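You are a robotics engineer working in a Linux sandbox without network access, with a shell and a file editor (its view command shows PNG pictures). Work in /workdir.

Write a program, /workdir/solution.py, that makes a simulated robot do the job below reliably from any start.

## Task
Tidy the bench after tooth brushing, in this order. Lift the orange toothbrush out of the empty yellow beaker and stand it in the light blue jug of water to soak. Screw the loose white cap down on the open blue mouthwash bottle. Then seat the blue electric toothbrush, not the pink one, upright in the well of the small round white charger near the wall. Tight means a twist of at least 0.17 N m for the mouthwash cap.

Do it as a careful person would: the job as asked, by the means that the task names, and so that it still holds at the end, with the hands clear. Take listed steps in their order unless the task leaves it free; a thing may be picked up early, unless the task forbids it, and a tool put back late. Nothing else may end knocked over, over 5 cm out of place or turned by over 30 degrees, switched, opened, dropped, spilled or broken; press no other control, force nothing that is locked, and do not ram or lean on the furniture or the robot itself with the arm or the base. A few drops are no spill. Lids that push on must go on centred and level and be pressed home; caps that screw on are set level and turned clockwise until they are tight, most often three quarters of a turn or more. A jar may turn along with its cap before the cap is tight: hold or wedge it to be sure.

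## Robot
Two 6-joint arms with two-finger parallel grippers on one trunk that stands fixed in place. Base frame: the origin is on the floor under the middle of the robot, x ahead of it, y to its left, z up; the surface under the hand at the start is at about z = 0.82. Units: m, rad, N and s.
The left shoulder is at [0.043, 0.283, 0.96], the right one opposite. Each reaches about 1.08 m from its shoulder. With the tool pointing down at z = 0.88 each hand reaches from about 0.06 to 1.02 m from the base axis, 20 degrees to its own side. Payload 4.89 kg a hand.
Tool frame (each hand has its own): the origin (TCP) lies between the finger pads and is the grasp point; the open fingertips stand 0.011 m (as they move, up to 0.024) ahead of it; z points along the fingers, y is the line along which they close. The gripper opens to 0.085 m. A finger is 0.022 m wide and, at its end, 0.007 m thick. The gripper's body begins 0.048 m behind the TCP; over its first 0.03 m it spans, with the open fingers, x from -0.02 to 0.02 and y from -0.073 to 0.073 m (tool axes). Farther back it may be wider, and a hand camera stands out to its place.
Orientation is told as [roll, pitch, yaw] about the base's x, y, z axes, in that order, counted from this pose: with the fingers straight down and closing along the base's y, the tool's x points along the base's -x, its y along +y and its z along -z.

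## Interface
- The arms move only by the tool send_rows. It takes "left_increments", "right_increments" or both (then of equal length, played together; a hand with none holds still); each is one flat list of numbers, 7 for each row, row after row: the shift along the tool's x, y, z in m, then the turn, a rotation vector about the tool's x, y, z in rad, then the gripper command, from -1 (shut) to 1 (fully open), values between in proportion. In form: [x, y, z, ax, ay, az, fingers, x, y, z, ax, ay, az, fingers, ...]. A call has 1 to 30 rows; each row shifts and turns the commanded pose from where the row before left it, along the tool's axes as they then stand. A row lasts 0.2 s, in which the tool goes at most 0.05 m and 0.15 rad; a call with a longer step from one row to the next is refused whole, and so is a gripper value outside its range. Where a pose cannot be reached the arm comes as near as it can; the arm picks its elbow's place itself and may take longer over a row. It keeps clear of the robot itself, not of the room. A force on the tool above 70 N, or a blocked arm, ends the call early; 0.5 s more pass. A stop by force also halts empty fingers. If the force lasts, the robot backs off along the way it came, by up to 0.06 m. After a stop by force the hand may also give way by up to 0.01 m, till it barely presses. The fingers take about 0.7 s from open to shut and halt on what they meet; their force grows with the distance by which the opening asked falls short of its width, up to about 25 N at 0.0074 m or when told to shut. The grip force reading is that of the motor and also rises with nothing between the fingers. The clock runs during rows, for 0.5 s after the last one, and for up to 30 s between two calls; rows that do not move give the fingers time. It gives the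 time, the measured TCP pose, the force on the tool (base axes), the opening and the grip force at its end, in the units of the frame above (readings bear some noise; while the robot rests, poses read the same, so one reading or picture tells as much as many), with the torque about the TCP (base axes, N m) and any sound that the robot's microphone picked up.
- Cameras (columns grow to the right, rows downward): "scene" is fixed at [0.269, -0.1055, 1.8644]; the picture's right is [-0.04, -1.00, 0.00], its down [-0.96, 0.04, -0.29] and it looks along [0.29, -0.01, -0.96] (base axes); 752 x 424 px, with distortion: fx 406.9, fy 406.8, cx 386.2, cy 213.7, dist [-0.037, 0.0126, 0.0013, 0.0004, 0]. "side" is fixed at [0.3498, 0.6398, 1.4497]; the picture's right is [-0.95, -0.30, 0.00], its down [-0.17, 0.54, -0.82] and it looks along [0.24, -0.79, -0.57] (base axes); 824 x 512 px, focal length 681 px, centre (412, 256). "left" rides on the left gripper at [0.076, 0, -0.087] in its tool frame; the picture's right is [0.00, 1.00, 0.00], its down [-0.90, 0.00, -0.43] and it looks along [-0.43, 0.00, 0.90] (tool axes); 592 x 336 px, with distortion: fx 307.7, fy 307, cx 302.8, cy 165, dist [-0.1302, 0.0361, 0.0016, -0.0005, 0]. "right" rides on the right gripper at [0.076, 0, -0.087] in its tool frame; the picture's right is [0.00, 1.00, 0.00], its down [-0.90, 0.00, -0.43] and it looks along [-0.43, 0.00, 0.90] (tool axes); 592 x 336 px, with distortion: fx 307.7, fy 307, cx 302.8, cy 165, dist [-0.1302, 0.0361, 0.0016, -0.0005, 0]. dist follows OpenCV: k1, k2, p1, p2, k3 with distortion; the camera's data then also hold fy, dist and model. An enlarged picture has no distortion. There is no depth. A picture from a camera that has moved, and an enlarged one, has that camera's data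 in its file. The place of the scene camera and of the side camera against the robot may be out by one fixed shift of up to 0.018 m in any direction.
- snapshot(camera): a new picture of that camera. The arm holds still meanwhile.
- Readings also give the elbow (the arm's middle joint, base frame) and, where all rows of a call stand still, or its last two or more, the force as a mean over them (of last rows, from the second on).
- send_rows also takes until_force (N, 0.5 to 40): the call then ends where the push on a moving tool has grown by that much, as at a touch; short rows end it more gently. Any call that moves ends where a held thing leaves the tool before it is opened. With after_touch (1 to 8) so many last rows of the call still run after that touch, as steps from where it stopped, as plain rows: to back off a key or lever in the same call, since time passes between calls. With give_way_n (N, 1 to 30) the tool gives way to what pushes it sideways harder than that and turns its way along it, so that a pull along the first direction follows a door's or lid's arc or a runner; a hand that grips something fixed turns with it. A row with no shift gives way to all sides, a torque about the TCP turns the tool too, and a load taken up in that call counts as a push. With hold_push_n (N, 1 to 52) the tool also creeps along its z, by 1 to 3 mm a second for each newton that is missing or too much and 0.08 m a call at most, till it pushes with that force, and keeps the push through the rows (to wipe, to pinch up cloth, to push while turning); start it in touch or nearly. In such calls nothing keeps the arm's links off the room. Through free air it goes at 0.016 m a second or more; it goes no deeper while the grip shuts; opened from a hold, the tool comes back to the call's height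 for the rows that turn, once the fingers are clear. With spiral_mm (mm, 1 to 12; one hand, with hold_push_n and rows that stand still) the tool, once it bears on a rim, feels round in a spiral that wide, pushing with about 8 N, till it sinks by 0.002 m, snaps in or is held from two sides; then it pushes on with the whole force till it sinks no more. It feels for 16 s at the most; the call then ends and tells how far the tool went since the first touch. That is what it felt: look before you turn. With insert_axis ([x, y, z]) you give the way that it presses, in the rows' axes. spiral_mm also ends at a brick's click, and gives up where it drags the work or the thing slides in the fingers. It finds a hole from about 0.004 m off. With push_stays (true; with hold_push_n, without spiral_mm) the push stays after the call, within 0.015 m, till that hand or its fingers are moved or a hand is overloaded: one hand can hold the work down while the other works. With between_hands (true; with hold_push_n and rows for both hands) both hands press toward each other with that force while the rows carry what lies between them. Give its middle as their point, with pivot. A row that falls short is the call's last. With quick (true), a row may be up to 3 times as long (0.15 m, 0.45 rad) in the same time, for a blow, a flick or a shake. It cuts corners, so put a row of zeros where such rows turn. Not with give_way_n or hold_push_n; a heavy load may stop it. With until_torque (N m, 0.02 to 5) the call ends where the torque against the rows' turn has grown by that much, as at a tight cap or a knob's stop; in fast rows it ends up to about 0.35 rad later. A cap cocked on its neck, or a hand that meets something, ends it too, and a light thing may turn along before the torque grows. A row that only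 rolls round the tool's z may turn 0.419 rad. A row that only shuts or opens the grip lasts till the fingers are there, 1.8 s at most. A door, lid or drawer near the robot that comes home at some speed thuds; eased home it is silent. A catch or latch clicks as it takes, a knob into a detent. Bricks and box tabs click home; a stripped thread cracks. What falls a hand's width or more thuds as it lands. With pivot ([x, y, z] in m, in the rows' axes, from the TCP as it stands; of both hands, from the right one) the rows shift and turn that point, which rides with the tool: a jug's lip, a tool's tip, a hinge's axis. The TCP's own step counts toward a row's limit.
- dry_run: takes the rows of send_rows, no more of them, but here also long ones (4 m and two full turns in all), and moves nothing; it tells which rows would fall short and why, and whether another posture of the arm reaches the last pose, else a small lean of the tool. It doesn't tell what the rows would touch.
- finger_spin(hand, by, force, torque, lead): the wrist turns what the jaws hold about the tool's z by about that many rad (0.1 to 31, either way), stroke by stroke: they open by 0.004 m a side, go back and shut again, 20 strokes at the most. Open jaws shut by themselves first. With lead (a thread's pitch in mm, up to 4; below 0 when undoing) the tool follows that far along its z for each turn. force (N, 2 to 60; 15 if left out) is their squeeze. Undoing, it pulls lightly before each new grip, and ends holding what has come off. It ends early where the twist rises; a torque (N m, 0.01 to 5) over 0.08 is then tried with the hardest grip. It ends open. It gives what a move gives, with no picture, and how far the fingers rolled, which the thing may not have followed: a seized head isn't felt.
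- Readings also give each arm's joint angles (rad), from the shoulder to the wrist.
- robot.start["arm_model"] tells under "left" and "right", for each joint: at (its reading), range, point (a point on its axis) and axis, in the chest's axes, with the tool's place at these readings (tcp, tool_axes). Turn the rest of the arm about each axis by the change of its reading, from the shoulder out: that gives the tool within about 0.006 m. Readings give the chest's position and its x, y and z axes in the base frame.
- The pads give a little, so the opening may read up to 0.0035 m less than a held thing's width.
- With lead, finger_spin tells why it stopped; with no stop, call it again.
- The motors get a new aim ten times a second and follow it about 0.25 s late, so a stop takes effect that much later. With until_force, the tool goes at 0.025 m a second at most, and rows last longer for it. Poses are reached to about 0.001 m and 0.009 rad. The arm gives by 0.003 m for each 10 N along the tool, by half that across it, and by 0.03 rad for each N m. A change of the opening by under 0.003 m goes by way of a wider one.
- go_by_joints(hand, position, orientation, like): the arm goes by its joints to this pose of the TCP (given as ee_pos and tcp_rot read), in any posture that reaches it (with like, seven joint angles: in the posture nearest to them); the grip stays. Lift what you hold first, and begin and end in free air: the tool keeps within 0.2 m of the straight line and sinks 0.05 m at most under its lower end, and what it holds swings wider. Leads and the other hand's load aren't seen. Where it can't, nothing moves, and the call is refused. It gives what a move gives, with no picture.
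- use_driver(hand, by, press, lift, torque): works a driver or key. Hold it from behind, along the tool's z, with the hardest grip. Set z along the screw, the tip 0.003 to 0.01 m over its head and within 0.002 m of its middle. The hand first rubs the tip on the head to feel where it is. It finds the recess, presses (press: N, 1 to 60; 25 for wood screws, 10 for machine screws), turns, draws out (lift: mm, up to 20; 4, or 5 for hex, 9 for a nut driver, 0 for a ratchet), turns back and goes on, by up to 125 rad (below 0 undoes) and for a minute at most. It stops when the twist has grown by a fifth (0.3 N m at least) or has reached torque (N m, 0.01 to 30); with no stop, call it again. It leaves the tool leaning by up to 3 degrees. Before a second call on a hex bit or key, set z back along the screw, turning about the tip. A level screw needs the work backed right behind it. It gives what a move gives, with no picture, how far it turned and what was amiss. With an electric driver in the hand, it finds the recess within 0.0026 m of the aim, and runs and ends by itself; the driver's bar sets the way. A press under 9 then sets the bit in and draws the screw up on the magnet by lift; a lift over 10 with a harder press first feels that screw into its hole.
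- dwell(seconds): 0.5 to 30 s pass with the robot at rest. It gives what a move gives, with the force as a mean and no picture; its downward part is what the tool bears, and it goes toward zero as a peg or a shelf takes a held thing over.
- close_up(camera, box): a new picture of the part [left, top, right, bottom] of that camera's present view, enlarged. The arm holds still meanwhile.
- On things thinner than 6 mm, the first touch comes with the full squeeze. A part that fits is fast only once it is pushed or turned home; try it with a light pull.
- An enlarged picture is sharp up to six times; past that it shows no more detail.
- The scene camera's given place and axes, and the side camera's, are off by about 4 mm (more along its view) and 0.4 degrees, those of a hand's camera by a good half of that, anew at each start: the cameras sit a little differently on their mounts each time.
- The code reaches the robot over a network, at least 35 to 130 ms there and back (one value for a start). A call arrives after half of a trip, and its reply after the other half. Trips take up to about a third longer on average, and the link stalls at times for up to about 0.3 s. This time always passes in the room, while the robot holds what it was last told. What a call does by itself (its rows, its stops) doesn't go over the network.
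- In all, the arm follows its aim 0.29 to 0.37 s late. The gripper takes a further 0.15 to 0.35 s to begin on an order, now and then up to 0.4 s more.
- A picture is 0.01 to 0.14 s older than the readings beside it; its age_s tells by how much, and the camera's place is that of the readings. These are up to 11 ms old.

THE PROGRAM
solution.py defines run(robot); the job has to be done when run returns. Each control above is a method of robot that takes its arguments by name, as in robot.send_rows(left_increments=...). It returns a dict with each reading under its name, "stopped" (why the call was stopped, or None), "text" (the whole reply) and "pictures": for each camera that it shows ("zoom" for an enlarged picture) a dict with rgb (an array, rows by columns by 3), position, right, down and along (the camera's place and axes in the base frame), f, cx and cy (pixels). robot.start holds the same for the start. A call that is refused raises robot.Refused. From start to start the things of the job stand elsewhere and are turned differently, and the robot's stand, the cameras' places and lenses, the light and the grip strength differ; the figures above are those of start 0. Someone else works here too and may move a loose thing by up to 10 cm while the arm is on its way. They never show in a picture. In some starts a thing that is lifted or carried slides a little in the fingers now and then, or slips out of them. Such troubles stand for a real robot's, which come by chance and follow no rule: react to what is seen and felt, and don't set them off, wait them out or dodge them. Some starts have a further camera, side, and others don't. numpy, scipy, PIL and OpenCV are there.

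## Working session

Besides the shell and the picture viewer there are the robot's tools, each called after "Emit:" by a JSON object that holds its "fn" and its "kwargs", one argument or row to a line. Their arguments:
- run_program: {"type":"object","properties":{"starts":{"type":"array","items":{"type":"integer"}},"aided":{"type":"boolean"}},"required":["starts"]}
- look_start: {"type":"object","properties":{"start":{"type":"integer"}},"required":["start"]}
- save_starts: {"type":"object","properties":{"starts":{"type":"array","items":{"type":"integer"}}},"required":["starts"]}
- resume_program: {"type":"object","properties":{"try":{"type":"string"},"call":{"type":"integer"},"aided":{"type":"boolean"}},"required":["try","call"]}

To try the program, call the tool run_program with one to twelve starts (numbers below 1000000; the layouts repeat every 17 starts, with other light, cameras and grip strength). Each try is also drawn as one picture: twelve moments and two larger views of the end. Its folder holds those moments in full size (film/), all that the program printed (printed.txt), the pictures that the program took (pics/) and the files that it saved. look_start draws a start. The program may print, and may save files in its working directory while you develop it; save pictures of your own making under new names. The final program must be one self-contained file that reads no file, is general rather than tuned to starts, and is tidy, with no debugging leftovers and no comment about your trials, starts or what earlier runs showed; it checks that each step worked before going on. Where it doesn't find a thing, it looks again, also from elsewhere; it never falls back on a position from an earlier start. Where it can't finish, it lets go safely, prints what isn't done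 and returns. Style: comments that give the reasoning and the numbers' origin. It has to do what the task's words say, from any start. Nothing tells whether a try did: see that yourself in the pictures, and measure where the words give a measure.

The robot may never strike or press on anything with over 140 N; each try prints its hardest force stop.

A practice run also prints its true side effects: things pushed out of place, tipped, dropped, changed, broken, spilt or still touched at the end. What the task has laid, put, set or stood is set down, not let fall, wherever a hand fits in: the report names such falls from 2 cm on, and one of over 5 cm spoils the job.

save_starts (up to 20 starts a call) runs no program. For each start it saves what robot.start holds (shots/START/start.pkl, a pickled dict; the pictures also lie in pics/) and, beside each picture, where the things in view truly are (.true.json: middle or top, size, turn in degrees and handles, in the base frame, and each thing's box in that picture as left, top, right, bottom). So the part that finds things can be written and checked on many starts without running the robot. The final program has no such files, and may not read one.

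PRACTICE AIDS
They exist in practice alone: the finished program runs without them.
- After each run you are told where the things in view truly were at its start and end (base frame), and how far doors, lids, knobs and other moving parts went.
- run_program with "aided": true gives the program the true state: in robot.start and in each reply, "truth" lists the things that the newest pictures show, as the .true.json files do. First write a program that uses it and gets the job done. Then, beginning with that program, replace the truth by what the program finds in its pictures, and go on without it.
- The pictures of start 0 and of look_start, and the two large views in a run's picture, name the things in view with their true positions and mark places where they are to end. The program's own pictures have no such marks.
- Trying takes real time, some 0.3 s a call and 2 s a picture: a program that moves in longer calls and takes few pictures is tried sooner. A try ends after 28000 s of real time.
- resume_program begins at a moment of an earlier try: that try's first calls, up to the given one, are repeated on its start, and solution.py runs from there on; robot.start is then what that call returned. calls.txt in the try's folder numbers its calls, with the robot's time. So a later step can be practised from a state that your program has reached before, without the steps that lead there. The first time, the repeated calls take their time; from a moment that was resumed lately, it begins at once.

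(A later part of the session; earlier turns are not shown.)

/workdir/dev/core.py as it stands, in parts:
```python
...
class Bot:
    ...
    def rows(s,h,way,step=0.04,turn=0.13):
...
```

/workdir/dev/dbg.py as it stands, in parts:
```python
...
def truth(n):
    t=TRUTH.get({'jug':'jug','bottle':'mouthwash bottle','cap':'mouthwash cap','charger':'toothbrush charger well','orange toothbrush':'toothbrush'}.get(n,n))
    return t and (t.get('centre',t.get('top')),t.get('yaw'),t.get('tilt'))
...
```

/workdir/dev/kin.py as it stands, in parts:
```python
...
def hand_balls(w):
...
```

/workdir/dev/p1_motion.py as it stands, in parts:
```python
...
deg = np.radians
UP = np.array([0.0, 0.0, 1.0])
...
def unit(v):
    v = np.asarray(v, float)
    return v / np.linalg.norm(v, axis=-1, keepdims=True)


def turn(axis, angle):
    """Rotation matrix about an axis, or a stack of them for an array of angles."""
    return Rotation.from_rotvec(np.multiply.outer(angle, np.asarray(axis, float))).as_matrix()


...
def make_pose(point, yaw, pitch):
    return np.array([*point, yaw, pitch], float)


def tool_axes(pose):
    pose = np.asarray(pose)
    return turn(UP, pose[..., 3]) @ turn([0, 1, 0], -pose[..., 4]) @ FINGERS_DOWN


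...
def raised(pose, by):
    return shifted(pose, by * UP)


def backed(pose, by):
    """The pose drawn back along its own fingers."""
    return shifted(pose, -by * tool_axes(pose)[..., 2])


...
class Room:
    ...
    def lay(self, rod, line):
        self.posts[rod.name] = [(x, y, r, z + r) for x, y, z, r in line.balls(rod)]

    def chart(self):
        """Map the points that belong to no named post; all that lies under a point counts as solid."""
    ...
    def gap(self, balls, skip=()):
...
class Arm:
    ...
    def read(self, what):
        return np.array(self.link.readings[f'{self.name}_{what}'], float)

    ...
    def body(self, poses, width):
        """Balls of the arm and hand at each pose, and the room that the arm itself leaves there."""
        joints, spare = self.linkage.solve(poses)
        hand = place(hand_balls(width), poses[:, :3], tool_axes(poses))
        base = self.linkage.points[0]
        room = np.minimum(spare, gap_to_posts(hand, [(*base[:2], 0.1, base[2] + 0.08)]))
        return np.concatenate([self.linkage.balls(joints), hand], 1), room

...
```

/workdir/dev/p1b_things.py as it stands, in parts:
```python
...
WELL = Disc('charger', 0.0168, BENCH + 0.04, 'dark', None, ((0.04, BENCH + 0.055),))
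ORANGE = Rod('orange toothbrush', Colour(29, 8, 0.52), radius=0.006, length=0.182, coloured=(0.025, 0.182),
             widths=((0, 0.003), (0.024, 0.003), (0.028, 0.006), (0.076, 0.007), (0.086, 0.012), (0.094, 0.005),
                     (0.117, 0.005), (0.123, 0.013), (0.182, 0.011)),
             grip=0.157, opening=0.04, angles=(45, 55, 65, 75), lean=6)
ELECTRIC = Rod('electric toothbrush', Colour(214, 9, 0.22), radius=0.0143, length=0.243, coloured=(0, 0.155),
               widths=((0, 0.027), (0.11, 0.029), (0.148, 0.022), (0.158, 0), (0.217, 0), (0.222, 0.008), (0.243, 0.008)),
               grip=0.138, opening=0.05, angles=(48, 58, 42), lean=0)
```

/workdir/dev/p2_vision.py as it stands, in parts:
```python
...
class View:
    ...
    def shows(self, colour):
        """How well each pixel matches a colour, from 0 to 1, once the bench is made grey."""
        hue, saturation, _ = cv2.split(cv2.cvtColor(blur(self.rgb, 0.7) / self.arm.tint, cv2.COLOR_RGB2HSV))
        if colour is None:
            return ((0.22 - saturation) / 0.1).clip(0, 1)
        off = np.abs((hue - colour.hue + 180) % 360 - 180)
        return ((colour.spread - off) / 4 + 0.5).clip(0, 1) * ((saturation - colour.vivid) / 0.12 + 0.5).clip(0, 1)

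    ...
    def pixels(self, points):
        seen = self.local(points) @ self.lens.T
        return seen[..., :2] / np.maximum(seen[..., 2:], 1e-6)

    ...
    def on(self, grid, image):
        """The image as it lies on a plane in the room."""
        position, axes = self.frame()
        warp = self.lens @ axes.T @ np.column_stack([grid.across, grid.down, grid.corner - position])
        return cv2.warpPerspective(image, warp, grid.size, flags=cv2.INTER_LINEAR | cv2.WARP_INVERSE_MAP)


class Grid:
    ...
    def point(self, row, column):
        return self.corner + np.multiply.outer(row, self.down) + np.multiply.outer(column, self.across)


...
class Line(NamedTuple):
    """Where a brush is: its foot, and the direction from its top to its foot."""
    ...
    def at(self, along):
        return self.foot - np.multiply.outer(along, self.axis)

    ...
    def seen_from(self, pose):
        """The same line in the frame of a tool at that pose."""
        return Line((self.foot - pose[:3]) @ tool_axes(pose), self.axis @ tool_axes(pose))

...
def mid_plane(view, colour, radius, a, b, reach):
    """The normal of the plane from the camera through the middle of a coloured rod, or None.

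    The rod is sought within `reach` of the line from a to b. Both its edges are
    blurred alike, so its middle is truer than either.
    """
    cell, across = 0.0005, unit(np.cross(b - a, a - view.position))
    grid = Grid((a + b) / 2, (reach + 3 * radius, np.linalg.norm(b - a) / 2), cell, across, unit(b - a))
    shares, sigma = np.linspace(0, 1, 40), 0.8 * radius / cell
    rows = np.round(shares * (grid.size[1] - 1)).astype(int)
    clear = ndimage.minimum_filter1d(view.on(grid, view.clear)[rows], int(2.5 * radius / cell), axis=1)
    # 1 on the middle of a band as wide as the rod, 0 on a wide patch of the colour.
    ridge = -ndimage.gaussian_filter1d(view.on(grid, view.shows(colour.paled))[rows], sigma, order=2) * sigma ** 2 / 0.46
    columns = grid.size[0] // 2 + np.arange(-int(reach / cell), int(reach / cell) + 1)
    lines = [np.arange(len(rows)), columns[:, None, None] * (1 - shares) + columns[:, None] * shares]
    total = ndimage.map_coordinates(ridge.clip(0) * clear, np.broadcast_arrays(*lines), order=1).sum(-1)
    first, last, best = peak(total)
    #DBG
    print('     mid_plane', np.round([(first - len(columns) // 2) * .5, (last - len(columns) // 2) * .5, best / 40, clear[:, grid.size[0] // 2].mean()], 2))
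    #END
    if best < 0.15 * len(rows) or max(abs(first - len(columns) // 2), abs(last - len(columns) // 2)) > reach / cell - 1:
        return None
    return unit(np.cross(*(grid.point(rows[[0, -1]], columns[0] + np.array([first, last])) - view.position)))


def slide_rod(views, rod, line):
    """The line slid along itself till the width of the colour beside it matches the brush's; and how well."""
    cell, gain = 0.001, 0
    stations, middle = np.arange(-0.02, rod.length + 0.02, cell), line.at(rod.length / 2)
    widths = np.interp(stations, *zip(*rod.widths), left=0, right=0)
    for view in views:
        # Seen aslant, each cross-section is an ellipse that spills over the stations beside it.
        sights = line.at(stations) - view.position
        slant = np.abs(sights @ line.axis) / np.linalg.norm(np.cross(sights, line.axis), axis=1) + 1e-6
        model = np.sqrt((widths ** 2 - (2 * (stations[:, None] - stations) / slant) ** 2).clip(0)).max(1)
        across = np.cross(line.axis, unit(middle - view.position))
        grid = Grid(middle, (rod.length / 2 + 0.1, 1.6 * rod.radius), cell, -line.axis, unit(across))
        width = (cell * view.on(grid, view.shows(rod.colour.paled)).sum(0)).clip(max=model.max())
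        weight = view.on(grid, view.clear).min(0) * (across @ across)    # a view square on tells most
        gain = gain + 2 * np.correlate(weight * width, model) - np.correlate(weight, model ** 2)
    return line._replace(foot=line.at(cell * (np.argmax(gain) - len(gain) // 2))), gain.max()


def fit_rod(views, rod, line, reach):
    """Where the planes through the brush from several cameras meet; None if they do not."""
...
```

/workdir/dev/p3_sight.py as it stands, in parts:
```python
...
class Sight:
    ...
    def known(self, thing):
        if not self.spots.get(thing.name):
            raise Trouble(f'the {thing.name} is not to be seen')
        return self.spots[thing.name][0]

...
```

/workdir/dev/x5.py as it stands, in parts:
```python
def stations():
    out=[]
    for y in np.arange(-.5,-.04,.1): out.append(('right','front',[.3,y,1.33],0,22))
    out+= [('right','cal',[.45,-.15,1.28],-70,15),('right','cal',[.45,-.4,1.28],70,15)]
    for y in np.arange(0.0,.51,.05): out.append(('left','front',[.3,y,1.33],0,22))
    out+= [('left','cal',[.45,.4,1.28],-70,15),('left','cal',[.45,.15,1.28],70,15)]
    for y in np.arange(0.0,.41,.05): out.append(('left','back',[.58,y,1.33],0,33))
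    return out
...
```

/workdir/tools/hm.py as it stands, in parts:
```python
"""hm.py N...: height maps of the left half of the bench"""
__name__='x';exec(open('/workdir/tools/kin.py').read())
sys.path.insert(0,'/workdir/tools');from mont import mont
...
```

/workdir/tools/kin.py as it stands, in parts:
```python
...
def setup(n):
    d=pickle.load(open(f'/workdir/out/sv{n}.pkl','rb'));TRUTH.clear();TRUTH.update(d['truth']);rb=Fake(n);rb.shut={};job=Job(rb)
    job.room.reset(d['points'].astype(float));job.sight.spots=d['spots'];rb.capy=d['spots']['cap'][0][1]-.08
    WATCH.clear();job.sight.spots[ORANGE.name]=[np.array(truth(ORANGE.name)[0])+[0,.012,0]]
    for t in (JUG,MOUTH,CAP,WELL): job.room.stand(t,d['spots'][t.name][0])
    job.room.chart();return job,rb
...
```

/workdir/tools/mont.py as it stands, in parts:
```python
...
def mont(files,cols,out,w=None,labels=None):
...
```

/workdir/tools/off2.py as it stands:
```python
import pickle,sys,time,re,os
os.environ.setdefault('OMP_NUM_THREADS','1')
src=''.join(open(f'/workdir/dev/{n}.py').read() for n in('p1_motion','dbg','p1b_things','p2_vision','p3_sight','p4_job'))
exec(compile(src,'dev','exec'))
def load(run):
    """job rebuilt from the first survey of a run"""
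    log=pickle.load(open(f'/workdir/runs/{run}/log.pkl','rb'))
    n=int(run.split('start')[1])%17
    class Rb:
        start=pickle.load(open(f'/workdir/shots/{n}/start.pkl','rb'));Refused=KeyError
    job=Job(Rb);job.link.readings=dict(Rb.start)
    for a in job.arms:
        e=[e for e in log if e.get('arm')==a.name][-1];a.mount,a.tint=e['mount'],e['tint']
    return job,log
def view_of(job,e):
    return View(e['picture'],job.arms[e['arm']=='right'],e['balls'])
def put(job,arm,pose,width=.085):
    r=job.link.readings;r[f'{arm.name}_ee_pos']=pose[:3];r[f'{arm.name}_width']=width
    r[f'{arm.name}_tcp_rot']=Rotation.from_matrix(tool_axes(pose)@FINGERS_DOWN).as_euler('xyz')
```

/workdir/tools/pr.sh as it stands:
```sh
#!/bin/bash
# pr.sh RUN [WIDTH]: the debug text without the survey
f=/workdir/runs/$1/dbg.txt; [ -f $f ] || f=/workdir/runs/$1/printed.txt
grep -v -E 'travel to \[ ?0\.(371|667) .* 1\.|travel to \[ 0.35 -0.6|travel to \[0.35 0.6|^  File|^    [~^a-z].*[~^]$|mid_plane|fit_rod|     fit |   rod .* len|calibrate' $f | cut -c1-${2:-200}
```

```bash
cd /workdir && for s in 0 15 2; do echo == $s; bash tools/pr.sh 015_start$s 170 | awk '/  hold /{f=1} f' | grep -v travel; done; bash tools/pr.sh 015_start15 170 | grep -B25 'Could not put' | tail -22;  bash tools/pr.sh 015_start2 170 | grep -E 'held orange|in rim|short'
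```

```text
== 0
  hold left [0.5262 0.099  0.873 ] [-15.  58.] [0.5038 0.1285 0.873 ] [-45.  58.] first 14.999999999999998 time 29.8
  stays bottle [0.5363 0.0964 0.9277] [0.5359 0.0964 0.9277] ([0.536, 0.096, 0.874], -167.0, 0)
   stopped: stopped in row 3 (left hand): the force on the tool changed by as much as was asked; the commanded pose now lies on the row's line, as far along as th
  SLID bottle [-4.6 -0.6  1.1] t 1374.7 w 0.0432 ([0.516, 0.116, 0.874], 163.0, 0)
  disc bottle right [0.5166 0.1167 0.9279] miss 0.07 ([0.516, 0.116, 0.874], 163.0, 0)
  disc cap right [0.4206 0.0804 0.8364] miss 0.16 ([0.42, 0.08, 0.829], -90.0, 0)
  stays cap [0.4201 0.0807 0.8364] [0.4206 0.0804 0.8364] ([0.42, 0.08, 0.829], -90.0, 0)
  cap over ([0.516, 0.116, 0.948], -137.0, 0) [ 0.0007 -0.0006  0.0214] 0.0289 ([0.516, 0.116, 0.874], 163.0, 0)
   stopped: stopped in row 11 (right hand): the force on the tool changed by as much as was asked; the commanded pose now lies on the row's line, as far along as 
   stopped: stopped in row 3 (right hand): it sank and bears again, or is held from two sides; the commanded pose is now the measured one
  cap set ([0.516, 0.117, 0.926], -137.0, 0) [0.0011 0.0003 0.021 ] 0.0289 ([0.516, 0.117, 0.874], 163.0, 0)
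  touch 0.0013999999999999568 sank 0.011400000000000077 [ 0.0007  0.0003  0.004  -0.0018 -0.007 ]
  stroke 75.0 [-0.0004 -0.0006  0.0032] [-1.4 -0.7  4.9] 0.03 -0.01
  stroke 75.0 [-0.0002 -0.0004  0.0025] [-1.5 -3.6  4.4] 0.02 -0.01
  stroke 75.0 [-0.001  -0.0008  0.0016] [-1.6 -0.6  3.9] 0.03 -0.02
   stopped: stopped in row 6 (right hand): the torque grew by the amount asked; the commanded pose is now the measured one
  stroke 36.0 [ 0.001  -0.0008  0.0016] [0.6 0.4 0.1] -0.28 0.3
   stopped: stopped in row 5 (right hand): the force on the tool changed by as much as was asked; the commanded pose now lies on the row's line, as far along as t
  pull 0.0007000000000000339 [-0.2  0.3  1.3] -0.02 ([0.517, 0.117, 0.923], -38.0, 0)
   stopped: stopped in row 6 (left hand): the force on the tool changed by as much as was asked; the commanded pose now lies on the row's line, as far along as th
DONE cap_bottle 1482.3 341
  disc charger left [0.8229 0.1671 0.8619] miss 0.12 ([0.823, 0.167, 0.834], -73.0, None)
  rod electric toothbrush [0.7194 0.2008 0.8195 0.7197 0.2002 0.941  0.7199 0.1996 1.0625] ([0.72, 0.2, 0.941], -90.0, 0)
  seated 108.7 0.3 ([0.72, 0.2, 0.941], -90.0, 0)
    grip [-105.   48.] 0.028 stand 0.027
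    grip [-105.   58.] 0.028 stand 0.028
    grip [-105.   42.] 0.028 stand 0.028
  stays electric toothbrush [ 0.     -0.0001] [ 0.    -0.     0.001] ([0.72, 0.2, 0.941], -90.0, 0)
  stays charger [0.8236 0.1671 0.8619] [0.8229 0.1671 0.8619] ([0.823, 0.167, 0.834], -73.0, None)
  held electric toothbrush foot moved [ 2.0441 -0.471  -0.0071] turned -2.1 mid [0.823  0.1708 1.0521] ([0.825, 0.168, 1.052], -45.0, 0)
   stopped: stopped in row 30 (left hand): the force on the tool changed by as much as was asked; the commanded pose now lies on the row's line, as far along as t
  short by -0.002122403935601036 [0.1 0.1 0.7] 0.0267
  held electric toothbrush foot moved [-1.4929 -0.8093 20.983 ] turned 0.5 mid [0.8236 0.1688 0.9763] ([0.824, 0.169, 0.955], -45.0, 0)
  seated 1.6 0.2 ([0.824, 0.169, 0.955], -45.0, 0)
DONE dock_brush 1572.2 351
Not done: standing the orange toothbrush in the jug.
== 15
  hold left [0.5255 0.4311 0.87  ] [120. -70.] [0.5005 0.3061 0.87  ] [120. -70.] first -29.999999999999996 time 19.9
  stays bottle [0.5307 0.4235 0.9288] [0.5305 0.4225 0.9288] ([0.531, 0.423, 0.874], 110.0, 0)
   stopped: stopped in row 6 (left hand): the force on the tool changed by as much as was asked; the commanded pose now lies on the row's line, as far along as th
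  disc bottle right [0.506  0.2963 0.9291] miss 0.26 ([0.506, 0.296, 0.874], 110.0, 0)
  disc cap right [0.47   0.0803 0.8386] miss 0.18 ([0.47, 0.08, 0.829], -90.0, 0)
  stays cap [0.4702 0.0803 0.8386] [0.47   0.0803 0.8386] ([0.47, 0.08, 0.829], -90.0, 0)
  cap over ([0.506, 0.296, 0.95], -90.0, 0) [-0.0003  0.0005  0.0197] 0.0294 ([0.506, 0.296, 0.874], 110.0, 0)
   stopped: stopped in row 24 (right hand): the force on the tool changed by as much as was asked; the commanded pose now lies on the row's line, as far along as 
  cap set ([0.504, 0.298, 0.926], -86.0, 2) [-0.0006 -0.0002  0.0179] 0.0294 ([0.505, 0.297, 0.874], 110.0, 2)
  touch -0.013100000000000112 sank 0.0 [-0.0026  0.0024  0.0009 -0.0065  0.014 ]
  stroke 75.0 [0.0008 0.0003 0.0002] [ 4.4 -4.2  3.4] 0.04 -0.08
  stroke 75.0 [ 0.0016 -0.0002 -0.0018] [3.3 2.8 3.3] 0.02 -0.08
  stroke 75.0 [ 0.0016  0.     -0.0009] [2.7 0.1 3.6] 0.04 -0.05
   stopped: stopped in row 7 (right hand): the torque grew by the amount asked; the commanded pose is now the measured one
  stroke 36.0 [ 0.0005  0.0006 -0.0004] [0.5 2.  0.5] -0.26 0.28
   stopped: stopped in row 6 (right hand): the force on the tool changed by as much as was asked; the commanded pose now lies on the row's line, as far along as t
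  pull 0.0012999999999999678 [-0.7  1.1  0.1] -0.19 ([0.505, 0.298, 0.924], 13.0, 1)
   stopped: stopped in row 6 (left hand): the force on the tool changed by as much as was asked; the commanded pose now lies on the row's line, as far along as th
DONE cap_bottle 1830.4 330
  disc charger left [0.9083 0.1786 0.8628] miss 0.05 ([0.909, 0.179, 0.834], 124.0, None)
  rod electric toothbrush [0.77   0.1991 0.821  0.7692 0.1994 0.9425 0.7684 0.1996 1.064 ] ([0.77, 0.2, 0.941], -90.0, 0)
  seated 140.1 0.4 ([0.77, 0.2, 0.941], -90.0, 0)
    grip [-98.  48.] 0.034 stand 0.024
    grip [-98.  58.] 0.034 stand 0.019
    grip [-98.  42.] 0.034 stand 0.023
  stays electric toothbrush [-0.0001  0.    ] [0. 0. 0.] ([0.77, 0.2, 0.941], -90.0, 0)
  stays charger [0.9085 0.1794 0.8628] [0.9083 0.1786 0.8628] ([0.909, 0.179, 0.834], 124.0, None)
  held electric toothbrush foot moved [-1.5857 -1.5101 -1.0127] turned -1.1 mid [0.9039 0.1783 1.0538] ([0.906, 0.177, 1.054], -23.0, 0)
   stopped: stopped in row 30 (left hand): the force on the tool changed by as much as was asked; the commanded pose now lies on the row's line, as far along as t
  short by -0.0023940058061192593 [0.3 0.1 0.6] 0.0265
  held electric toothbrush foot moved [-2.0988  1.7898 24.9869] turned 1.2 mid [0.9075 0.1793 0.9808] ([0.908, 0.18, 0.955], -23.0, 0)
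  seated 3.2 1.0 ([0.908, 0.18, 0.955], -23.0, 0)
DONE dock_brush 1919.3 339
Not done: standing the orange toothbrush in the jug.
== 2
  hold left [0.589  0.3673 0.87  ] [120. -70.] [0.514  0.2923 0.87  ] [120. -70.] first -29.999999999999996 time 2.3
  stays bottle [0.5944 0.3594 0.9279] [0.594  0.3586 0.9279] ([0.594, 0.359, 0.874], 55.0, 0)
   stopped: stopped in row 5 (left hand): the force on the tool changed by as much as was asked; the commanded pose now lies on the row's line, as far along as th
  disc bottle right [0.5179 0.2849 0.9291] miss 0.04 ([0.518, 0.285, 0.874], 56.0, 0)
  disc cap right [0.4697 0.1299 0.8374] miss 0.12 ([0.47, 0.13, 0.829], -90.0, 0)
  stays cap [0.4695 0.1299 0.8374] [0.4697 0.1299 0.8374] ([0.47, 0.13, 0.829], -90.0, 0)
  cap over ([0.518, 0.284, 0.951], -90.0, 1) [-0.001  -0.0003  0.0181] 0.0296 ([0.518, 0.285, 0.874], 56.0, 0)
   stopped: stopped in row 24 (right hand): the force on the tool changed by as much as was asked; the commanded pose now lies on the row's line, as far along as 
   stopped: stopped in row 3 (right hand): it sank and bears again, or is held from two sides; the commanded pose is now the measured one
  cap set ([0.519, 0.282, 0.926], -89.0, 1) [-0.0012 -0.      0.0185] 0.0296 ([0.518, 0.283, 0.874], 56.0, 1)
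  touch -0.012900000000000023 sank -0.00039999999999995595 [ 0.0002 -0.0025  0.0015  0.0055 -0.01  ]
  stroke 75.0 [0.0005 0.0005 0.0006] [ 0.4 -0.8  4. ] 0.05 -0.06
  stroke 75.0 [ 0.0003  0.0007 -0.0007] [-0.8 -1.6  4.3] 0.05 -0.04
  stroke 75.0 [ 0.0005  0.0006 -0.0004] [0.2 1.5 3.3] 0.04 -0.04
   stopped: stopped in row 6 (right hand): the torque grew by the amount asked; the commanded pose is now the measured one
  stroke 36.0 [ 0.0003  0.0001 -0.0003] [-1.6  1.2  0.5] -0.26 0.25
   stopped: stopped in row 6 (right hand): the force on the tool changed by as much as was asked; the commanded pose now lies on the row's line, as far along as t
  pull 0.0011999999999999789 [-0.2 -0.6 -0.3] -0.06 ([0.518, 0.283, 0.924], 10.0, 2)
   stopped: stopped in row 6 (left hand): the force on the tool changed by as much as was asked; the commanded pose now lies on the row's line, as far along as th
DONE cap_bottle 442.3 83
  disc charger left [0.8991 0.2215 0.8635] miss 0.24 ([0.899, 0.222, 0.834], -71.0, None)
  rod electric toothbrush [0.7701 0.2491 0.8204 0.7695 0.2493 0.9419 0.769  0.2495 1.0634] ([0.77, 0.25, 0.941], -90.0, 0)
  seated 132.1 0.3 ([0.77, 0.25, 0.941], -90.0, 0)
    grip [-98.  48.] 0.034 stand 0.031
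    grip [-98.  58.] 0.035 stand 0.028
    grip [-105.   42.] 0.034 stand 0.031
  stays electric toothbrush [-0.0002 -0.0001] [-0.     0.     0.001] ([0.77, 0.25, 0.941], -90.0, 0)
  stays charger [0.8984 0.2213 0.8635] [0.8991 0.2215 0.8635] ([0.899, 0.222, 0.834], -71.0, None)
  held electric toothbrush foot moved [-1.0286 -0.4821 -1.0057] turned -0.5 mid [0.8967 0.2209 1.0541] ([0.898, 0.22, 1.055], -37.0, 0)
   stopped: stopped in row 30 (left hand): the force on the tool changed by as much as was asked; the commanded pose now lies on the row's line, as far along as t
  short by -0.0039034737297214406 [ 0.9 -0.2  0. ] 0.0266
  held electric toothbrush foot moved [-2.7159  1.6775 27.9809] turned 1.7 mid [0.8986 0.2206 0.9831] ([0.899, 0.222, 0.955], -38.0, 0)
  seated 3.2 1.7 ([0.899, 0.222, 0.955], -38.0, 0)
DONE dock_brush 538.8 93
The bench is tidy.
  stays jug [ 0.4498 -0.4529  0.9706] [ 0.45   -0.4519  0.9706] ([0.45, -0.452, 0.824], -19.0, None)
   left travel to [ 0.374 -0.299  1.244] [-60.  42.] gaps [0.037] t 1404.4
  held orange toothbrush foot moved [  7.1756 -10.6101   2.3138] turned 5.6 mid [ 0.4562 -0.4436  1.1328] ([0.457, -0.441, 1.17], -89.0, 78)
   right travel to [ 0.45  -0.437  1.24 ] [90. 59.] gaps [0.04] t 1416.3
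   left travel to [ 0.45  -0.354  1.074] [-90.  30.] gaps [0.04, 0.038, 0.038] t 1417.7
  stays jug [ 0.4496 -0.4528  0.9706] [ 0.45   -0.4519  0.9706] ([0.45, -0.452, 0.824], -19.0, None)
   left travel to [ 0.367 -0.299  1.243] [-60.  42.] gaps [0.037] t 1427.5
  held orange toothbrush foot moved [-0.7995  0.9134  0.6026] turned -0.5 mid [ 0.4489 -0.4421  1.1319] ([0.449, -0.443, 1.169], -90.0, 83)
  short by -0.01716267027989704 [ 0.6 -0.4  0.2] 0.0116
   left travel to [ 0.45  -0.354  1.074] [-90.  30.] gaps [0.04, 0.037, 0.038] t 1466.4
  stays jug [ 0.4498 -0.4532  0.9706] [ 0.45   -0.4519  0.9706] ([0.45, -0.452, 0.824], -19.0, None)
   left travel to [ 0.369 -0.3    1.244] [-60.  42.] gaps [0.037] t 1475.6
  held orange toothbrush foot moved [-0.6861  2.3864 -2.7976] turned -1.2 mid [ 0.4507 -0.442   1.1297] ([0.451, -0.443, 1.167], -89.0, 83)
  SLID orange toothbrush [ 2.9 -0.5  1.8] t 1488.2 w 0.0109 ([0.452, -0.443, 1.146], -90.0, 82)
  short by -0.017970211835425243 [ 0.3 -0.5 -0.1] 0.0109
   left travel to [ 0.45  -0.354  1.074] [-90.  30.] gaps [0.04, 0.039, 0.038] t 1514.1
  stays jug [ 0.4497 -0.4533  0.9706] [ 0.45   -0.4519  0.9706] ([0.45, -0.452, 0.824], -19.0, None)
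   left travel to [ 0.368 -0.3    1.242] [-60.  42.] gaps [0.036] t 1523.3
  held orange toothbrush foot moved [-1.7184  0.3629 -2.4574] turned -0.6 mid [ 0.4488 -0.4436  1.1279] ([0.45, -0.444, 1.165], -90.0, 81)
Trouble in standing the orange toothbrush in the jug: the orange toothbrush would not go into the jug.
   right travel to [ 0.499 -0.011  0.95 ] [ 91. -25.] gaps None t 1534.6
Could not put it back: there is no clear way for the right arm.
  in rim 0 ([0.5, -0.022, 0.918], -90.0, 0)
  held orange toothbrush foot moved [  1.4408  -3.92   -39.7935] turned -1.0 mid [ 0.388  -0.101   1.0898] ([0.387, -0.101, 1.128], -88.0, 84)
  held orange toothbrush foot moved [-2.7045  5.7219 36.577 ] turned 0.1 mid [ 0.3847 -0.0898  1.1661] ([0.385, -0.094, 1.168], -90.0, 83)
  held orange toothbrush foot moved [  2.722   -3.93   -37.7998] turned -0.6 mid [ 0.3884 -0.1008  1.0924] ([0.388, -0.1, 1.131], -87.0, 83)
  held orange toothbrush foot moved [-1.5151  4.4377 36.7231] turned 0.5 mid [ 0.3851 -0.0907  1.1663] ([0.385, -0.094, 1.169], -89.0, 82)
  held orange toothbrush foot moved [-0.8636  0.3517  2.9729] turned 0.0 mid [ 0.3859 -0.0956  1.1329] ([0.386, -0.1, 1.132], -90.0, 83)
  short by 0.002001876602851005 [ 0.1 -0.3  0.3] 0.0118
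  in rim 436 ([0.388, -0.098, 0.908], -89.0, 63)
  short by -0.0039034737297214406 [ 0.9 -0.2  0. ] 0.0266
```

```bash
cd /workdir && grep -B3 'fell short' runs/015_start7/dbg.txt | cut -c1-200; cat > /tmp/v.py <<'EOF'
exec(open('/workdir/tools/off2.py').read())
sys.path.insert(0,'/workdir/tools');from mont import mont
ims=[];labs=[]
for run,ks in (('015_start0',(0,1)),('015_start7',(0,1)),('015_start15',(0,1))):
    job,log=load(run)
    es=[(i,e) for i,e in enumerate(log) if 'picture' in e and e['by'][-1]=='rod_at_hand' and 'dock_brush' in e['by'] and e['arm']=='right']
    for k in ks:
        i,e=es[k]
        v=view_of(job,e);im=np.ascontiguousarray(v.rgb[...,::-1]).clip(0,255).astype(np.uint8)
        c=np.array(e['truth']['electric toothbrush']['centre'])
        m=(np.dstack([1-v.clear,v.shows(ELECTRIC.colour.paled),v.shows(ELECTRIC.colour)])*255).astype(np.uint8)
        a,b=v.pixels([c-[0,0,.1215],c+[0,0,.035]])
        cv2.line(m,tuple(a.astype(int).tolist()),tuple(b.astype(int).tolist()),(0,0,255),1)
        for x in (im,m): ims.append(cv2.resize(x[:,150:440],None,fx=1.5,fy=1.5));labs.append(f'{run} #{i}')
mont(ims,4,'/workdir/m.png',435,labs)
EOF
python3 /tmp/v.py
```

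```text
     fit_rod rank 2 of 2 miss 0.0
  held orange toothbrush foot moved [ 0.0653  0.174  -0.018 ] turned -0.0 mid [ 0.4811 -0.4505  1.1305] ([0.481, -0.452, 1.167], -92.0, 84)
   left travel to [0.35 0.6  1.2 ] [0. 0.] gaps [0.04, 0.036, 0.04] t 1619.6
Trouble in standing the orange toothbrush in the jug: the left arm did not arrive: it fell short.
```

View /workdir/m.png

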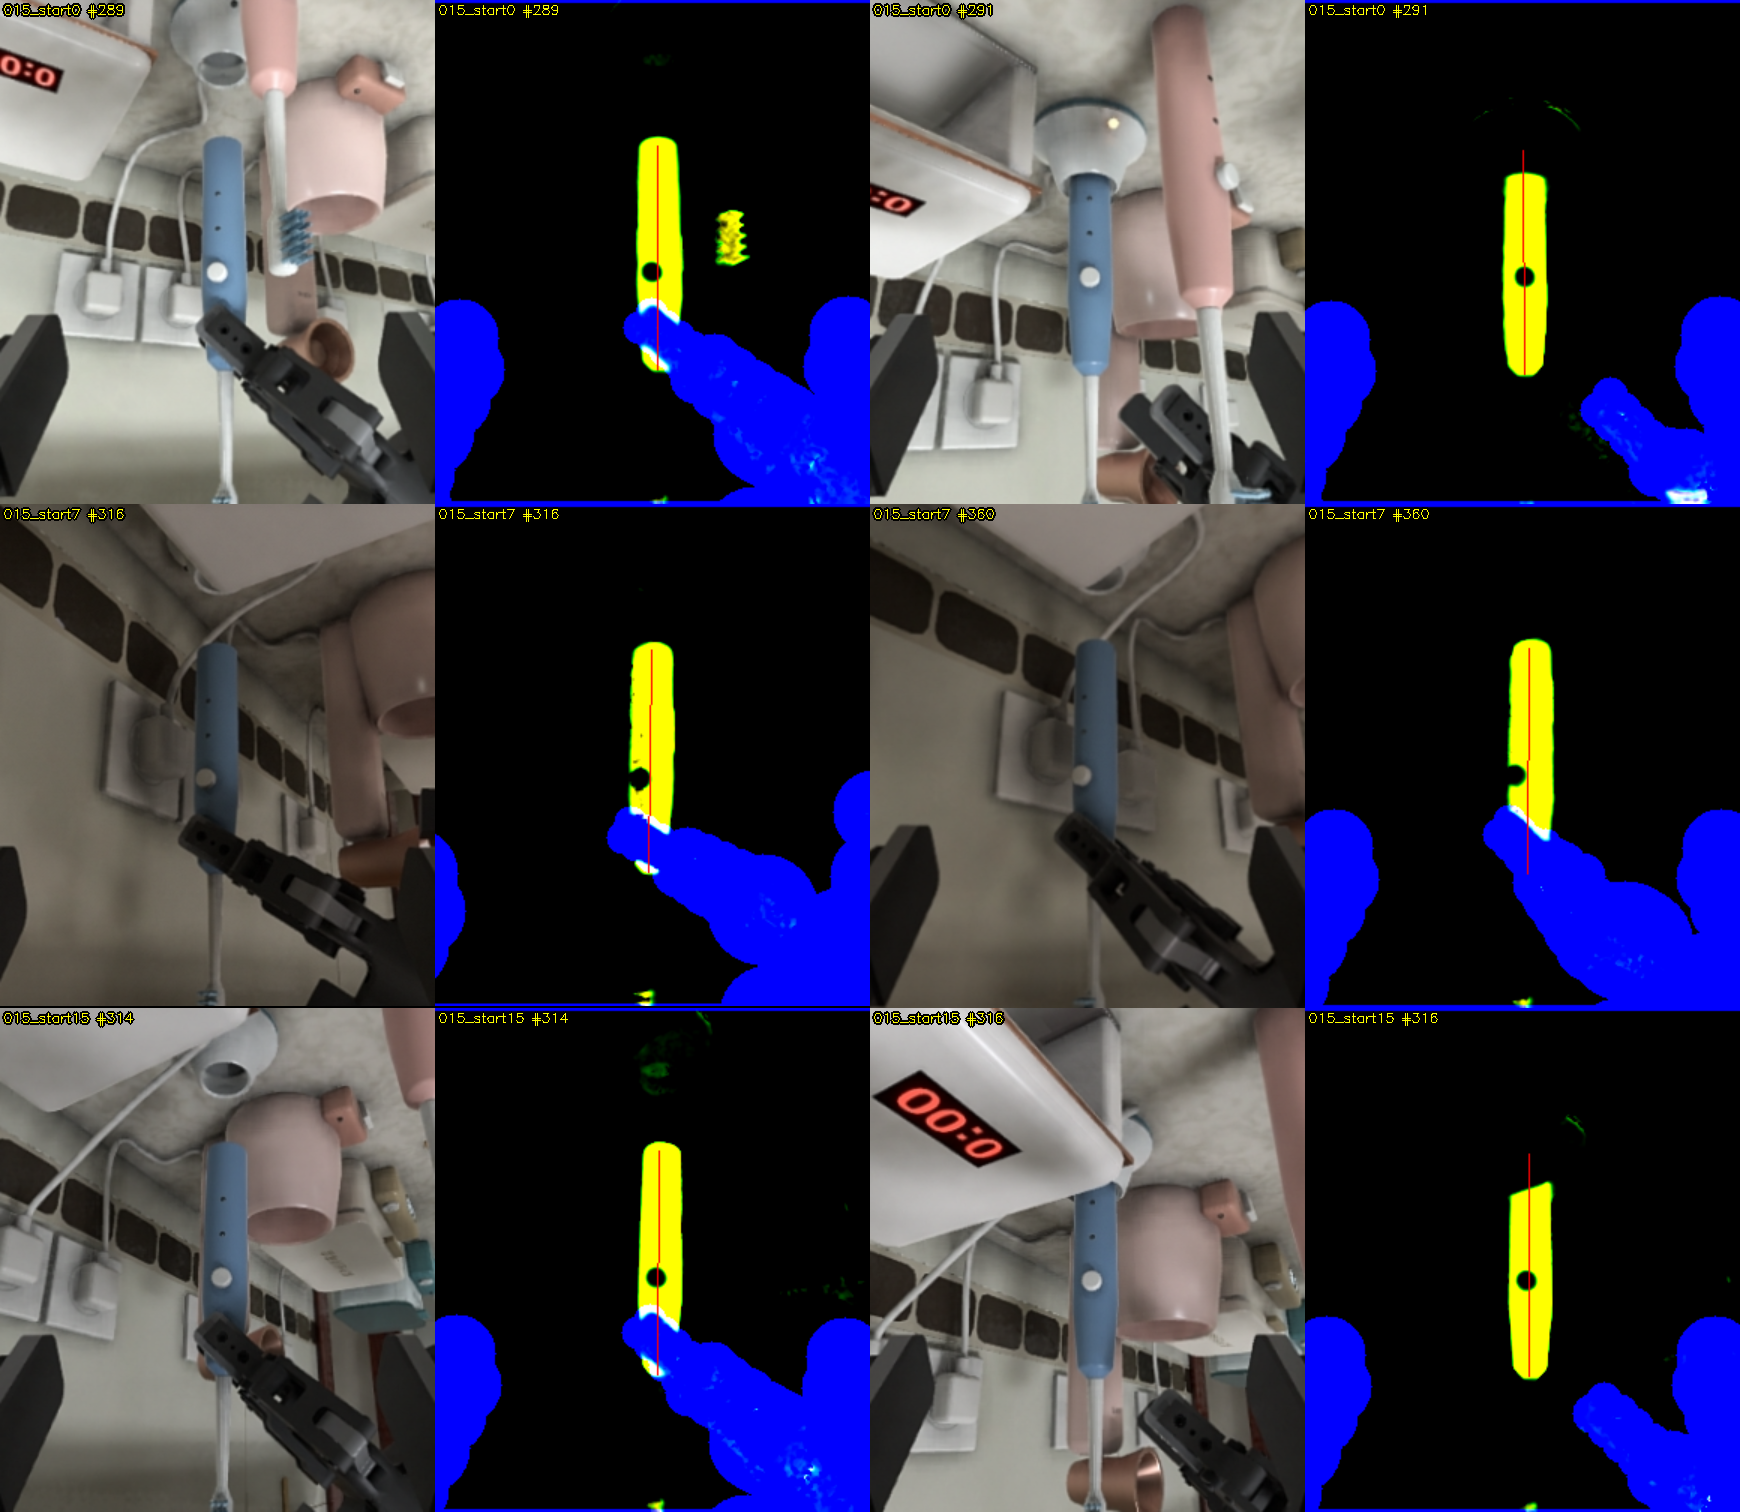

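```bash
cd /workdir && cat > /tmp/ev.py <<'EOF'
exec(open('/workdir/tools/off2.py').read())
import io,contextlib
for run in ('012_start9','015_start0','015_start7','015_start15','015_start2'):
    job,log=load(run);out=[]
    for i,e in enumerate(log):
        if 'picture' not in e or e['by'][-1] not in('rod_at_hand','held') or e['spot'] is not None: continue
        f=log[i+1]
        if f['by'][-1]!=e['by'][-1]: continue
        rod=ELECTRIC if 'dock_brush' in e['by'] else ORANGE
        t=f['truth'][rod.name];c=np.array(t['centre'])
        if rod is ORANGE and len(out)>=2: continue
        V=[view_of(job,e),view_of(job,f)];cl=tool_axes(e['pose'])[:,1]
        axis=turn(cl,0)@(-UP)
        line=Line(c+axis*rod.length/2+[.002,.002,.005],axis)
        with contextlib.redirect_stdout(io.StringIO()):
            r=fit_rod(V,rod,line,.045)
            if r: r=slide_rod(V[1:],rod,r,*([.003] if len(sys.argv)>1 else []))[0]
        out.append(r and f"{rod.name[0]} {((r.at(rod.length/2)-c)*1000).round(1)} tilt {np.degrees(np.arccos(-r.axis[2])):.1f}/{t['tilt'] if rod is ELECTRIC else 90-t['tilt']}")
    print(run,*out,sep='\n   ')
EOF
python3 /tmp/ev.py > /tmp/before.txt
python3 - <<'EOF'
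def sub(f,a,b,n=1):
    s=open(f).read(); assert s.count(a)>=1,(f,a); assert n==0 or s.count(a)==n,(f,a,s.count(a)); open(f,'w').write(s.replace(a,b))
p2='dev/p2_vision.py'
s=open(p2).read()
a=s.index("    clear = ndimage.minimum_filter1d(view.on(grid, view.clear)[rows]"); b=s.index("def slide_rod")
s=s[:a]+'''    clear = ndimage.minimum_filter1d(view.on(grid, view.clear)[rows], int(2.8 * radius / cell), axis=1)
    # Closing along the rod mends the notch that a white key or patch cuts into its colour.
    plan = ndimage.grey_closing(view.on(grid, view.shows(colour.paled)), (int(0.025 / cell), 1))[rows]
    # 1 on the middle of a band as wide as the rod, 0 on a wide patch of the colour.
    ridge = -ndimage.gaussian_filter1d(plan, sigma, order=2) * sigma ** 2 / 0.46
    columns = grid.size[0] // 2 + np.arange(-int(reach / cell), int(reach / cell) + 1)
    lines = columns[:, None, None] * (1 - shares) + columns[:, None] * shares
    total = ndimage.map_coordinates(ridge.clip(0) * clear, np.broadcast_arrays(np.arange(len(rows)), lines), order=1).sum(-1)
    best = np.unravel_index(np.argmax(total), total.shape)
    #DBG
    print('     mid_plane', np.round([(best[0] - len(columns) // 2) * .5, (best[1] - len(columns) // 2) * .5, total.max() / 40, clear[:, grid.size[0] // 2].mean()], 2))
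    #END
    if total.max() < 0.15 * len(rows) or min(best) == 0 or max(best) == len(columns) - 1:
        return None
    # That ridge is broad; the colour's centroid in each row is sharper.
    own = plan * (np.abs(np.arange(grid.size[0]) - lines[best][:, None]) < 1.4 * radius / cell)
    middles = own @ np.arange(grid.size[0]) / (own.sum(1) + 1e-9)
    sound = (own.sum(1) > 0.5 * radius / cell) * clear[np.arange(len(rows)), lines[best].astype(int)]
    ends = least_squares(lambda e: sound * (e[0] * (1 - shares) + e[1] * shares - middles), columns[list(best)], loss='cauchy').x
    return unit(np.cross(*(grid.point(rows[[0, -1]], ends) - view.position)))


'''+s[b:]
open(p2,'w').write(s)
sub(p2,'''def slide_rod(views, rod, line):
    """The line slid along itself till the width of the colour beside it matches the brush's; and how well."""
''','''def slide_rod(views, rod, line, widest=1.0):
    """The line slid along itself till the width of the colour beside it matches the brush's; and how well.

    With a small `widest` only the colour's ends count, which look the same from all sides.
    """
''')
sub(p2,"(2 * (stations[:, None] - stations) / slant) ** 2).clip(0)).max(1)","(2 * (stations[:, None] - stations) / slant) ** 2).clip(0, widest ** 2)).max(1)")
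EOF
python3 /tmp/ev.py p > /tmp/after.txt; paste /tmp/before.txt /tmp/after.txt | expand -t 50
```

```text
012_start9                                        012_start9
   e [-0.6  1.3  9. ] tilt 1.6/0                     e [ -1.1  -1.9 -53. ] tilt 1.5/0
   e [-3.5  0.5 -1. ] tilt 1.3/3                     e [ -3.1   0.4 -48.1] tilt 3.3/3
   e [-1.8  1.6 -0. ] tilt 1.3/2                     e [ -1.4  -0.4 -47. ] tilt 1.9/2
   e [-3.   0.1 -2. ] tilt 0.6/1                     e [ -1.2  -0.2 -48. ] tilt 1.5/1
   e [-1.5  1.5 -0. ] tilt 1.5/1                     e [ -0.6  -1.  -47. ] tilt 1.1/1
   e [-2.6  0.4 -1. ] tilt 0.6/1                     e [ -1.   -0.1 -50. ] tilt 1.3/1Traceback (most recent call last):
  File "/tmp/ev.py", line 10, in <module>
    t=f['truth'][rod.name];c=np.array(t['centre'])
      ~~~~~~~~~~^^^^^^^^^^
KeyError: 'orange toothbrush'
Traceback (most recent call last):
  File "/tmp/ev.py", line 10, in <module>
    t=f['truth'][rod.name];c=np.array(t['centre'])
      ~~~~~~~~~~^^^^^^^^^^
KeyError: 'orange toothbrush'
```

```bash
cd /workdir && cat > /tmp/st.py <<'EOF'
import sys;n=int(sys.argv[1]);sys.argv=['x'];__name__='x'
exec(open('/workdir/tools/kin.py').read())
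job,rb=setup(n);L=job.arms[0];floor=job.sight.known(WELL)-.026*UP;print(floor,job.room.wall)
line=Line(np.array(truth(ELECTRIC.name)[0])-[0,0,.1215],-UP);job.room.lay(ELECTRIC,line);job.room.chart()
sizes=[len(v) for v in L.linkage.links.values()]; hb=hand_balls(.05)
cat=np.r_[np.repeat(np.arange(4),sizes), np.where(hb[:,3]>.04,4,np.where(hb[:,0]>.03,6,5))];names=['upper','fore','w1','w2','body','fing','cam']
for a in (42,48,58,68):
    held=line.seen_from(backed(make_pose(line.at(.138),0,deg(a)),.008))
    for yaw in (0,-7.5,-15,-22.5,-30,-37.5,-45,-60,-75):
        p=make_pose(floor,deg(yaw),deg(a));p[:3]-=tool_axes(p)@held.foot
        P=np.array([p,backed(p,.03),backed(p,.06),raised(p,.096)]);b,room=L.body(P,.05)
        g=np.array([job.room.gap(b[:,cat==i],('charger',ELECTRIC.name)) for i in range(7)])
        i=np.unravel_index(g.argmin(),g.shape)
        if min(room.min(),g.min())>-.005: print(a,yaw,'reach',room.min().round(3),names[i[0]],i[1],g.min().round(3))
EOF
python3 /tmp/st.py 7; python3 /tmp/st.py 6
```

```text
[1.0267 0.1363 0.834 ] 1.0986350774765015
42 -15 reach 0.024 w2 0 0.004
42 -22.5 reach 0.023 fing 0 0.005
42 -30 reach 0.02 fing 0 0.001
42 -37.5 reach 0.014 fing 0 -0.001
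42 -45 reach 0.005 fing 0 -0.004
48 -15 reach 0.04 w1 0 0.004
48 -22.5 reach 0.04 fing 0 0.005
48 -30 reach 0.038 fing 0 0.001
48 -37.5 reach 0.032 fing 0 -0.001
48 -45 reach 0.022 fing 0 -0.004
58 -15 reach 0.04 w2 2 0.007
58 -22.5 reach 0.04 fing 0 0.004
58 -30 reach 0.04 fing 0 0.001
58 -37.5 reach 0.04 fing 0 -0.001
68 -30 reach 0.04 fing 0 0.002
68 -37.5 reach 0.04 fing 0 -0.001
[0.9778 0.1323 0.834 ] 1.0450611114501953
42 -15 reach 0.04 w2 0 0.002
42 -22.5 reach 0.04 fing 0 -0.0
42 -30 reach 0.04 fing 0 -0.004
48 -15 reach 0.04 w1 0 0.001
48 -22.5 reach 0.04 fing 0 -0.001
48 -30 reach 0.04 fing 0 -0.004
58 -15 reach 0.04 fing 0 0.003
58 -22.5 reach 0.04 fing 0 -0.001
58 -30 reach 0.04 fing 0 -0.004
68 -30 reach 0.04 fing 0 -0.004
```

```bash
cd /workdir && sed -i "s/t=f\['truth'\]\[rod.name\]/t=f['truth'][rod.name.replace('orange ','')]/" /tmp/ev.py && python3 /tmp/ev.py > /tmp/before.txt
sed -i "s/\[.003\] if/[rod.radius*.5] if/" /tmp/ev.py
python3 - <<'EOF'
def sub(f,a,b,n=1):
    s=open(f).read(); assert s.count(a)>=1,(f,a); assert n==0 or s.count(a)==n,(f,a,s.count(a)); open(f,'w').write(s.replace(a,b))
sub('dev/p2_vision.py',"width = (cell * view.on(grid, view.shows(rod.colour.paled)).sum(0)).clip(max=model.max())","width = (cell * np.sum(view.on(grid, view.shows(rod.colour.paled)) > 0.5, 0)).clip(max=model.max())")
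EOF
python3 /tmp/ev.py p > /tmp/after.txt; paste /tmp/before.txt /tmp/after.txt | expand -t 50
sed -i 's/(0,-7.5,-15,-22.5,-30,-37.5,-45,-60,-75)/range(-12,-30,-3)/; s/\.05)/.042)/g; s/(42,48,58,68)/(48,58)/' /tmp/st.py;  python3 /tmp/st.py 7; python3 /tmp/st.py 6
```

```text
012_start9                                        012_start9
   e [-1.1 -3.6 10. ] tilt 1.5/0                     e [-1.1 -3.3  1. ] tilt 1.5/0
   e [-0.7 -0.9 -1.2] tilt 3.3/3                     e [-0.6 -0.9 -0.2] tilt 3.3/3
   e [-0.1 -1.2 -1.1] tilt 1.9/2                     e [-0.1 -1.2 -1.1] tilt 1.9/2
   e [-0.2 -0.8 -2. ] tilt 1.5/1                     e [-0.2 -0.8 -2. ] tilt 1.5/1
   e [ 0.2 -1.4 -1. ] tilt 1.1/1                     e [ 0.2 -1.4 -1. ] tilt 1.1/1
   e [ 0.  -0.6 -1. ] tilt 1.3/1                     e [ 0.  -0.6 -1. ] tilt 1.3/1
015_start0                                        015_start0
   o [ -0.8   1.4 -36.1] tilt 4.6/6                  o [-0.4  3.8 -6.2] tilt 4.6/6
   o [ -1.1   1.3 -38.1] tilt 5.3/7                  o [-0.5  4.6 -2.2] tilt 5.3/7
   e [-0.7  0.6 -0. ] tilt 0.6/0                     e [-0.7  0.6 -0. ] tilt 0.6/0
   e [-0.4 -0.4 21. ] tilt 0.2/0                     e [-0.5 -0.4  4. ] tilt 0.2/0
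015_start7                                        015_start7
   o [ -0.1   1.5 -37. ] tilt 3.2/6                  o [ 0.4  3.5 -1.1] tilt 3.2/6
   o [  0.2   1.2 -37.1] tilt 5.1/7                  o [ 0.3  4.5 -0.2] tilt 5.1/7
   e [-0.5 -0.1 -0. ] tilt 0.4/0                     e [-0.5 -0.1 -0. ] tilt 0.4/0
   e [-0.8  0.5 -1. ] tilt 0.6/0                     e [-0.8  0.5 -0. ] tilt 0.6/0
   e [-0.2  0.6 -2. ] tilt 0.2/0                     e [-0.2  0.6 -2. ] tilt 0.2/0
   e [-0.3 -0.1 -1. ] tilt 0.5/0                     e [-0.3 -0.1 -0. ] tilt 0.5/0
015_start15                                       015_start15
   o [ -0.1   0.9 -38.1] tilt 4.0/7                  o [0.2 3.6 0.9] tilt 4.0/7
   o [ -0.2  -1.7 -34.3] tilt 8.7/11                 o [-0.3  3.3 -1.7] tilt 8.7/11
   e [-0.5  0.5 -0. ] tilt 0.3/0                     e [-0.5  0.5 -1. ] tilt 0.3/0
   e [-0.7 -0.8 26. ] tilt 0.1/0                     e [-0.7 -0.8  4. ] tilt 0.1/0
015_start2                                        015_start2
   o [  0.9  -0.2 -38.1] tilt 4.6/6                  o [ 0.7  2.6 -3.2] tilt 4.6/6
   o [-0.4  4.1 -2.3] tilt 5.8/7                     o [-0.4  3.6 -7.3] tilt 5.8/7
   e [-0.5  0.1 -1. ] tilt 0.2/0                     e [-0.5  0.1 -0. ] tilt 0.2/0
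   e [-1.2 -0.2 29. ] tilt 0.4/0                     e [-1.1 -0.4  5. ] tilt 0.4/0
[1.0267 0.1363 0.834 ] 1.0986350774765015
48 -15 reach 0.04 w1 0 0.004
48 -18 reach 0.04 fing 0 0.007
48 -21 reach 0.04 fing 0 0.005
48 -24 reach 0.04 fing 0 0.004
48 -27 reach 0.04 fing 0 0.003
58 -12 reach 0.04 w2 0 -0.003
58 -15 reach 0.04 w2 2 0.007
58 -18 reach 0.04 fing 0 0.006
58 -21 reach 0.04 fing 0 0.005
58 -24 reach 0.04 fing 0 0.004
58 -27 reach 0.04 fing 0 0.003
[0.9778 0.1323 0.834 ] 1.0450611114501953
48 -15 reach 0.04 w1 0 0.001
48 -18 reach 0.04 fing 0 0.001
48 -21 reach 0.04 fing 0 0.0
48 -24 reach 0.04 fing 0 -0.001
48 -27 reach 0.04 fing 0 -0.002
58 -15 reach 0.04 fing 0 0.003
58 -18 reach 0.04 fing 0 0.001
58 -21 reach 0.04 fing 0 0.0
58 -24 reach 0.04 fing 0 -0.001
58 -27 reach 0.04 fing 0 -0.002
```

```bash
cd /workdir && cat >> /tmp/st.py <<'EOF'
p=make_pose(floor,deg(-18),deg(48));held=line.seen_from(backed(make_pose(line.at(.138),0,deg(48)),.008));p[:3]-=tool_axes(p)@held.foot
b=L.body(p[None],.042)[0][0];g=job.room.gap(b[:,None],('charger',ELECTRIC.name));P=job.room.points
for i in np.argsort(g)[:6]:
    d=np.linalg.norm((P-b[i,:3]).clip(max=[9,9,0]),axis=1);print(names[cat[i]],b[i],g[i].round(3),P[d.argmin()])
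im=np.full((700,900,3),255,np.uint8);f=lambda x,y:(int((.4-y)*2000),int((1.12-x)*2000))
for q in P[np.argsort(P[:,2])]: cv2.circle(im,f(*q[:2]),3,cv2.applyColorMap(np.uint8([[np.clip((q[2]-.82)*900,0,255)]]),cv2.COLORMAP_JET)[0,0].tolist(),-1)
for q in b[cat>1]: cv2.circle(im,f(*q[:2]),int(q[3]*2000),(0,0,0),1)
cv2.imwrite(f'/tmp/st{n}.png',im)
EOF
python3 /tmp/st.py 6 | tail -6; python3 - <<'EOF'
import sys,cv2,pickle,numpy as np
sys.path.insert(0,'/workdir/tools');from mont import mont
log=pickle.load(open('/workdir/runs/011_start6/log.pkl','rb'))
ims=[cv2.imread('/tmp/st6.png')]+[np.ascontiguousarray(np.asarray(log[i]['picture']['rgb'])[::-1,::-1,2::-1]) for i in (25,)]
mont(ims,2,'/workdir/m.png',800,['map','view'])
EOF
```

```text
Still running in the background as job /tmp/bash_jobs.1000/edfdfa484fc9 (pid 5590).
```

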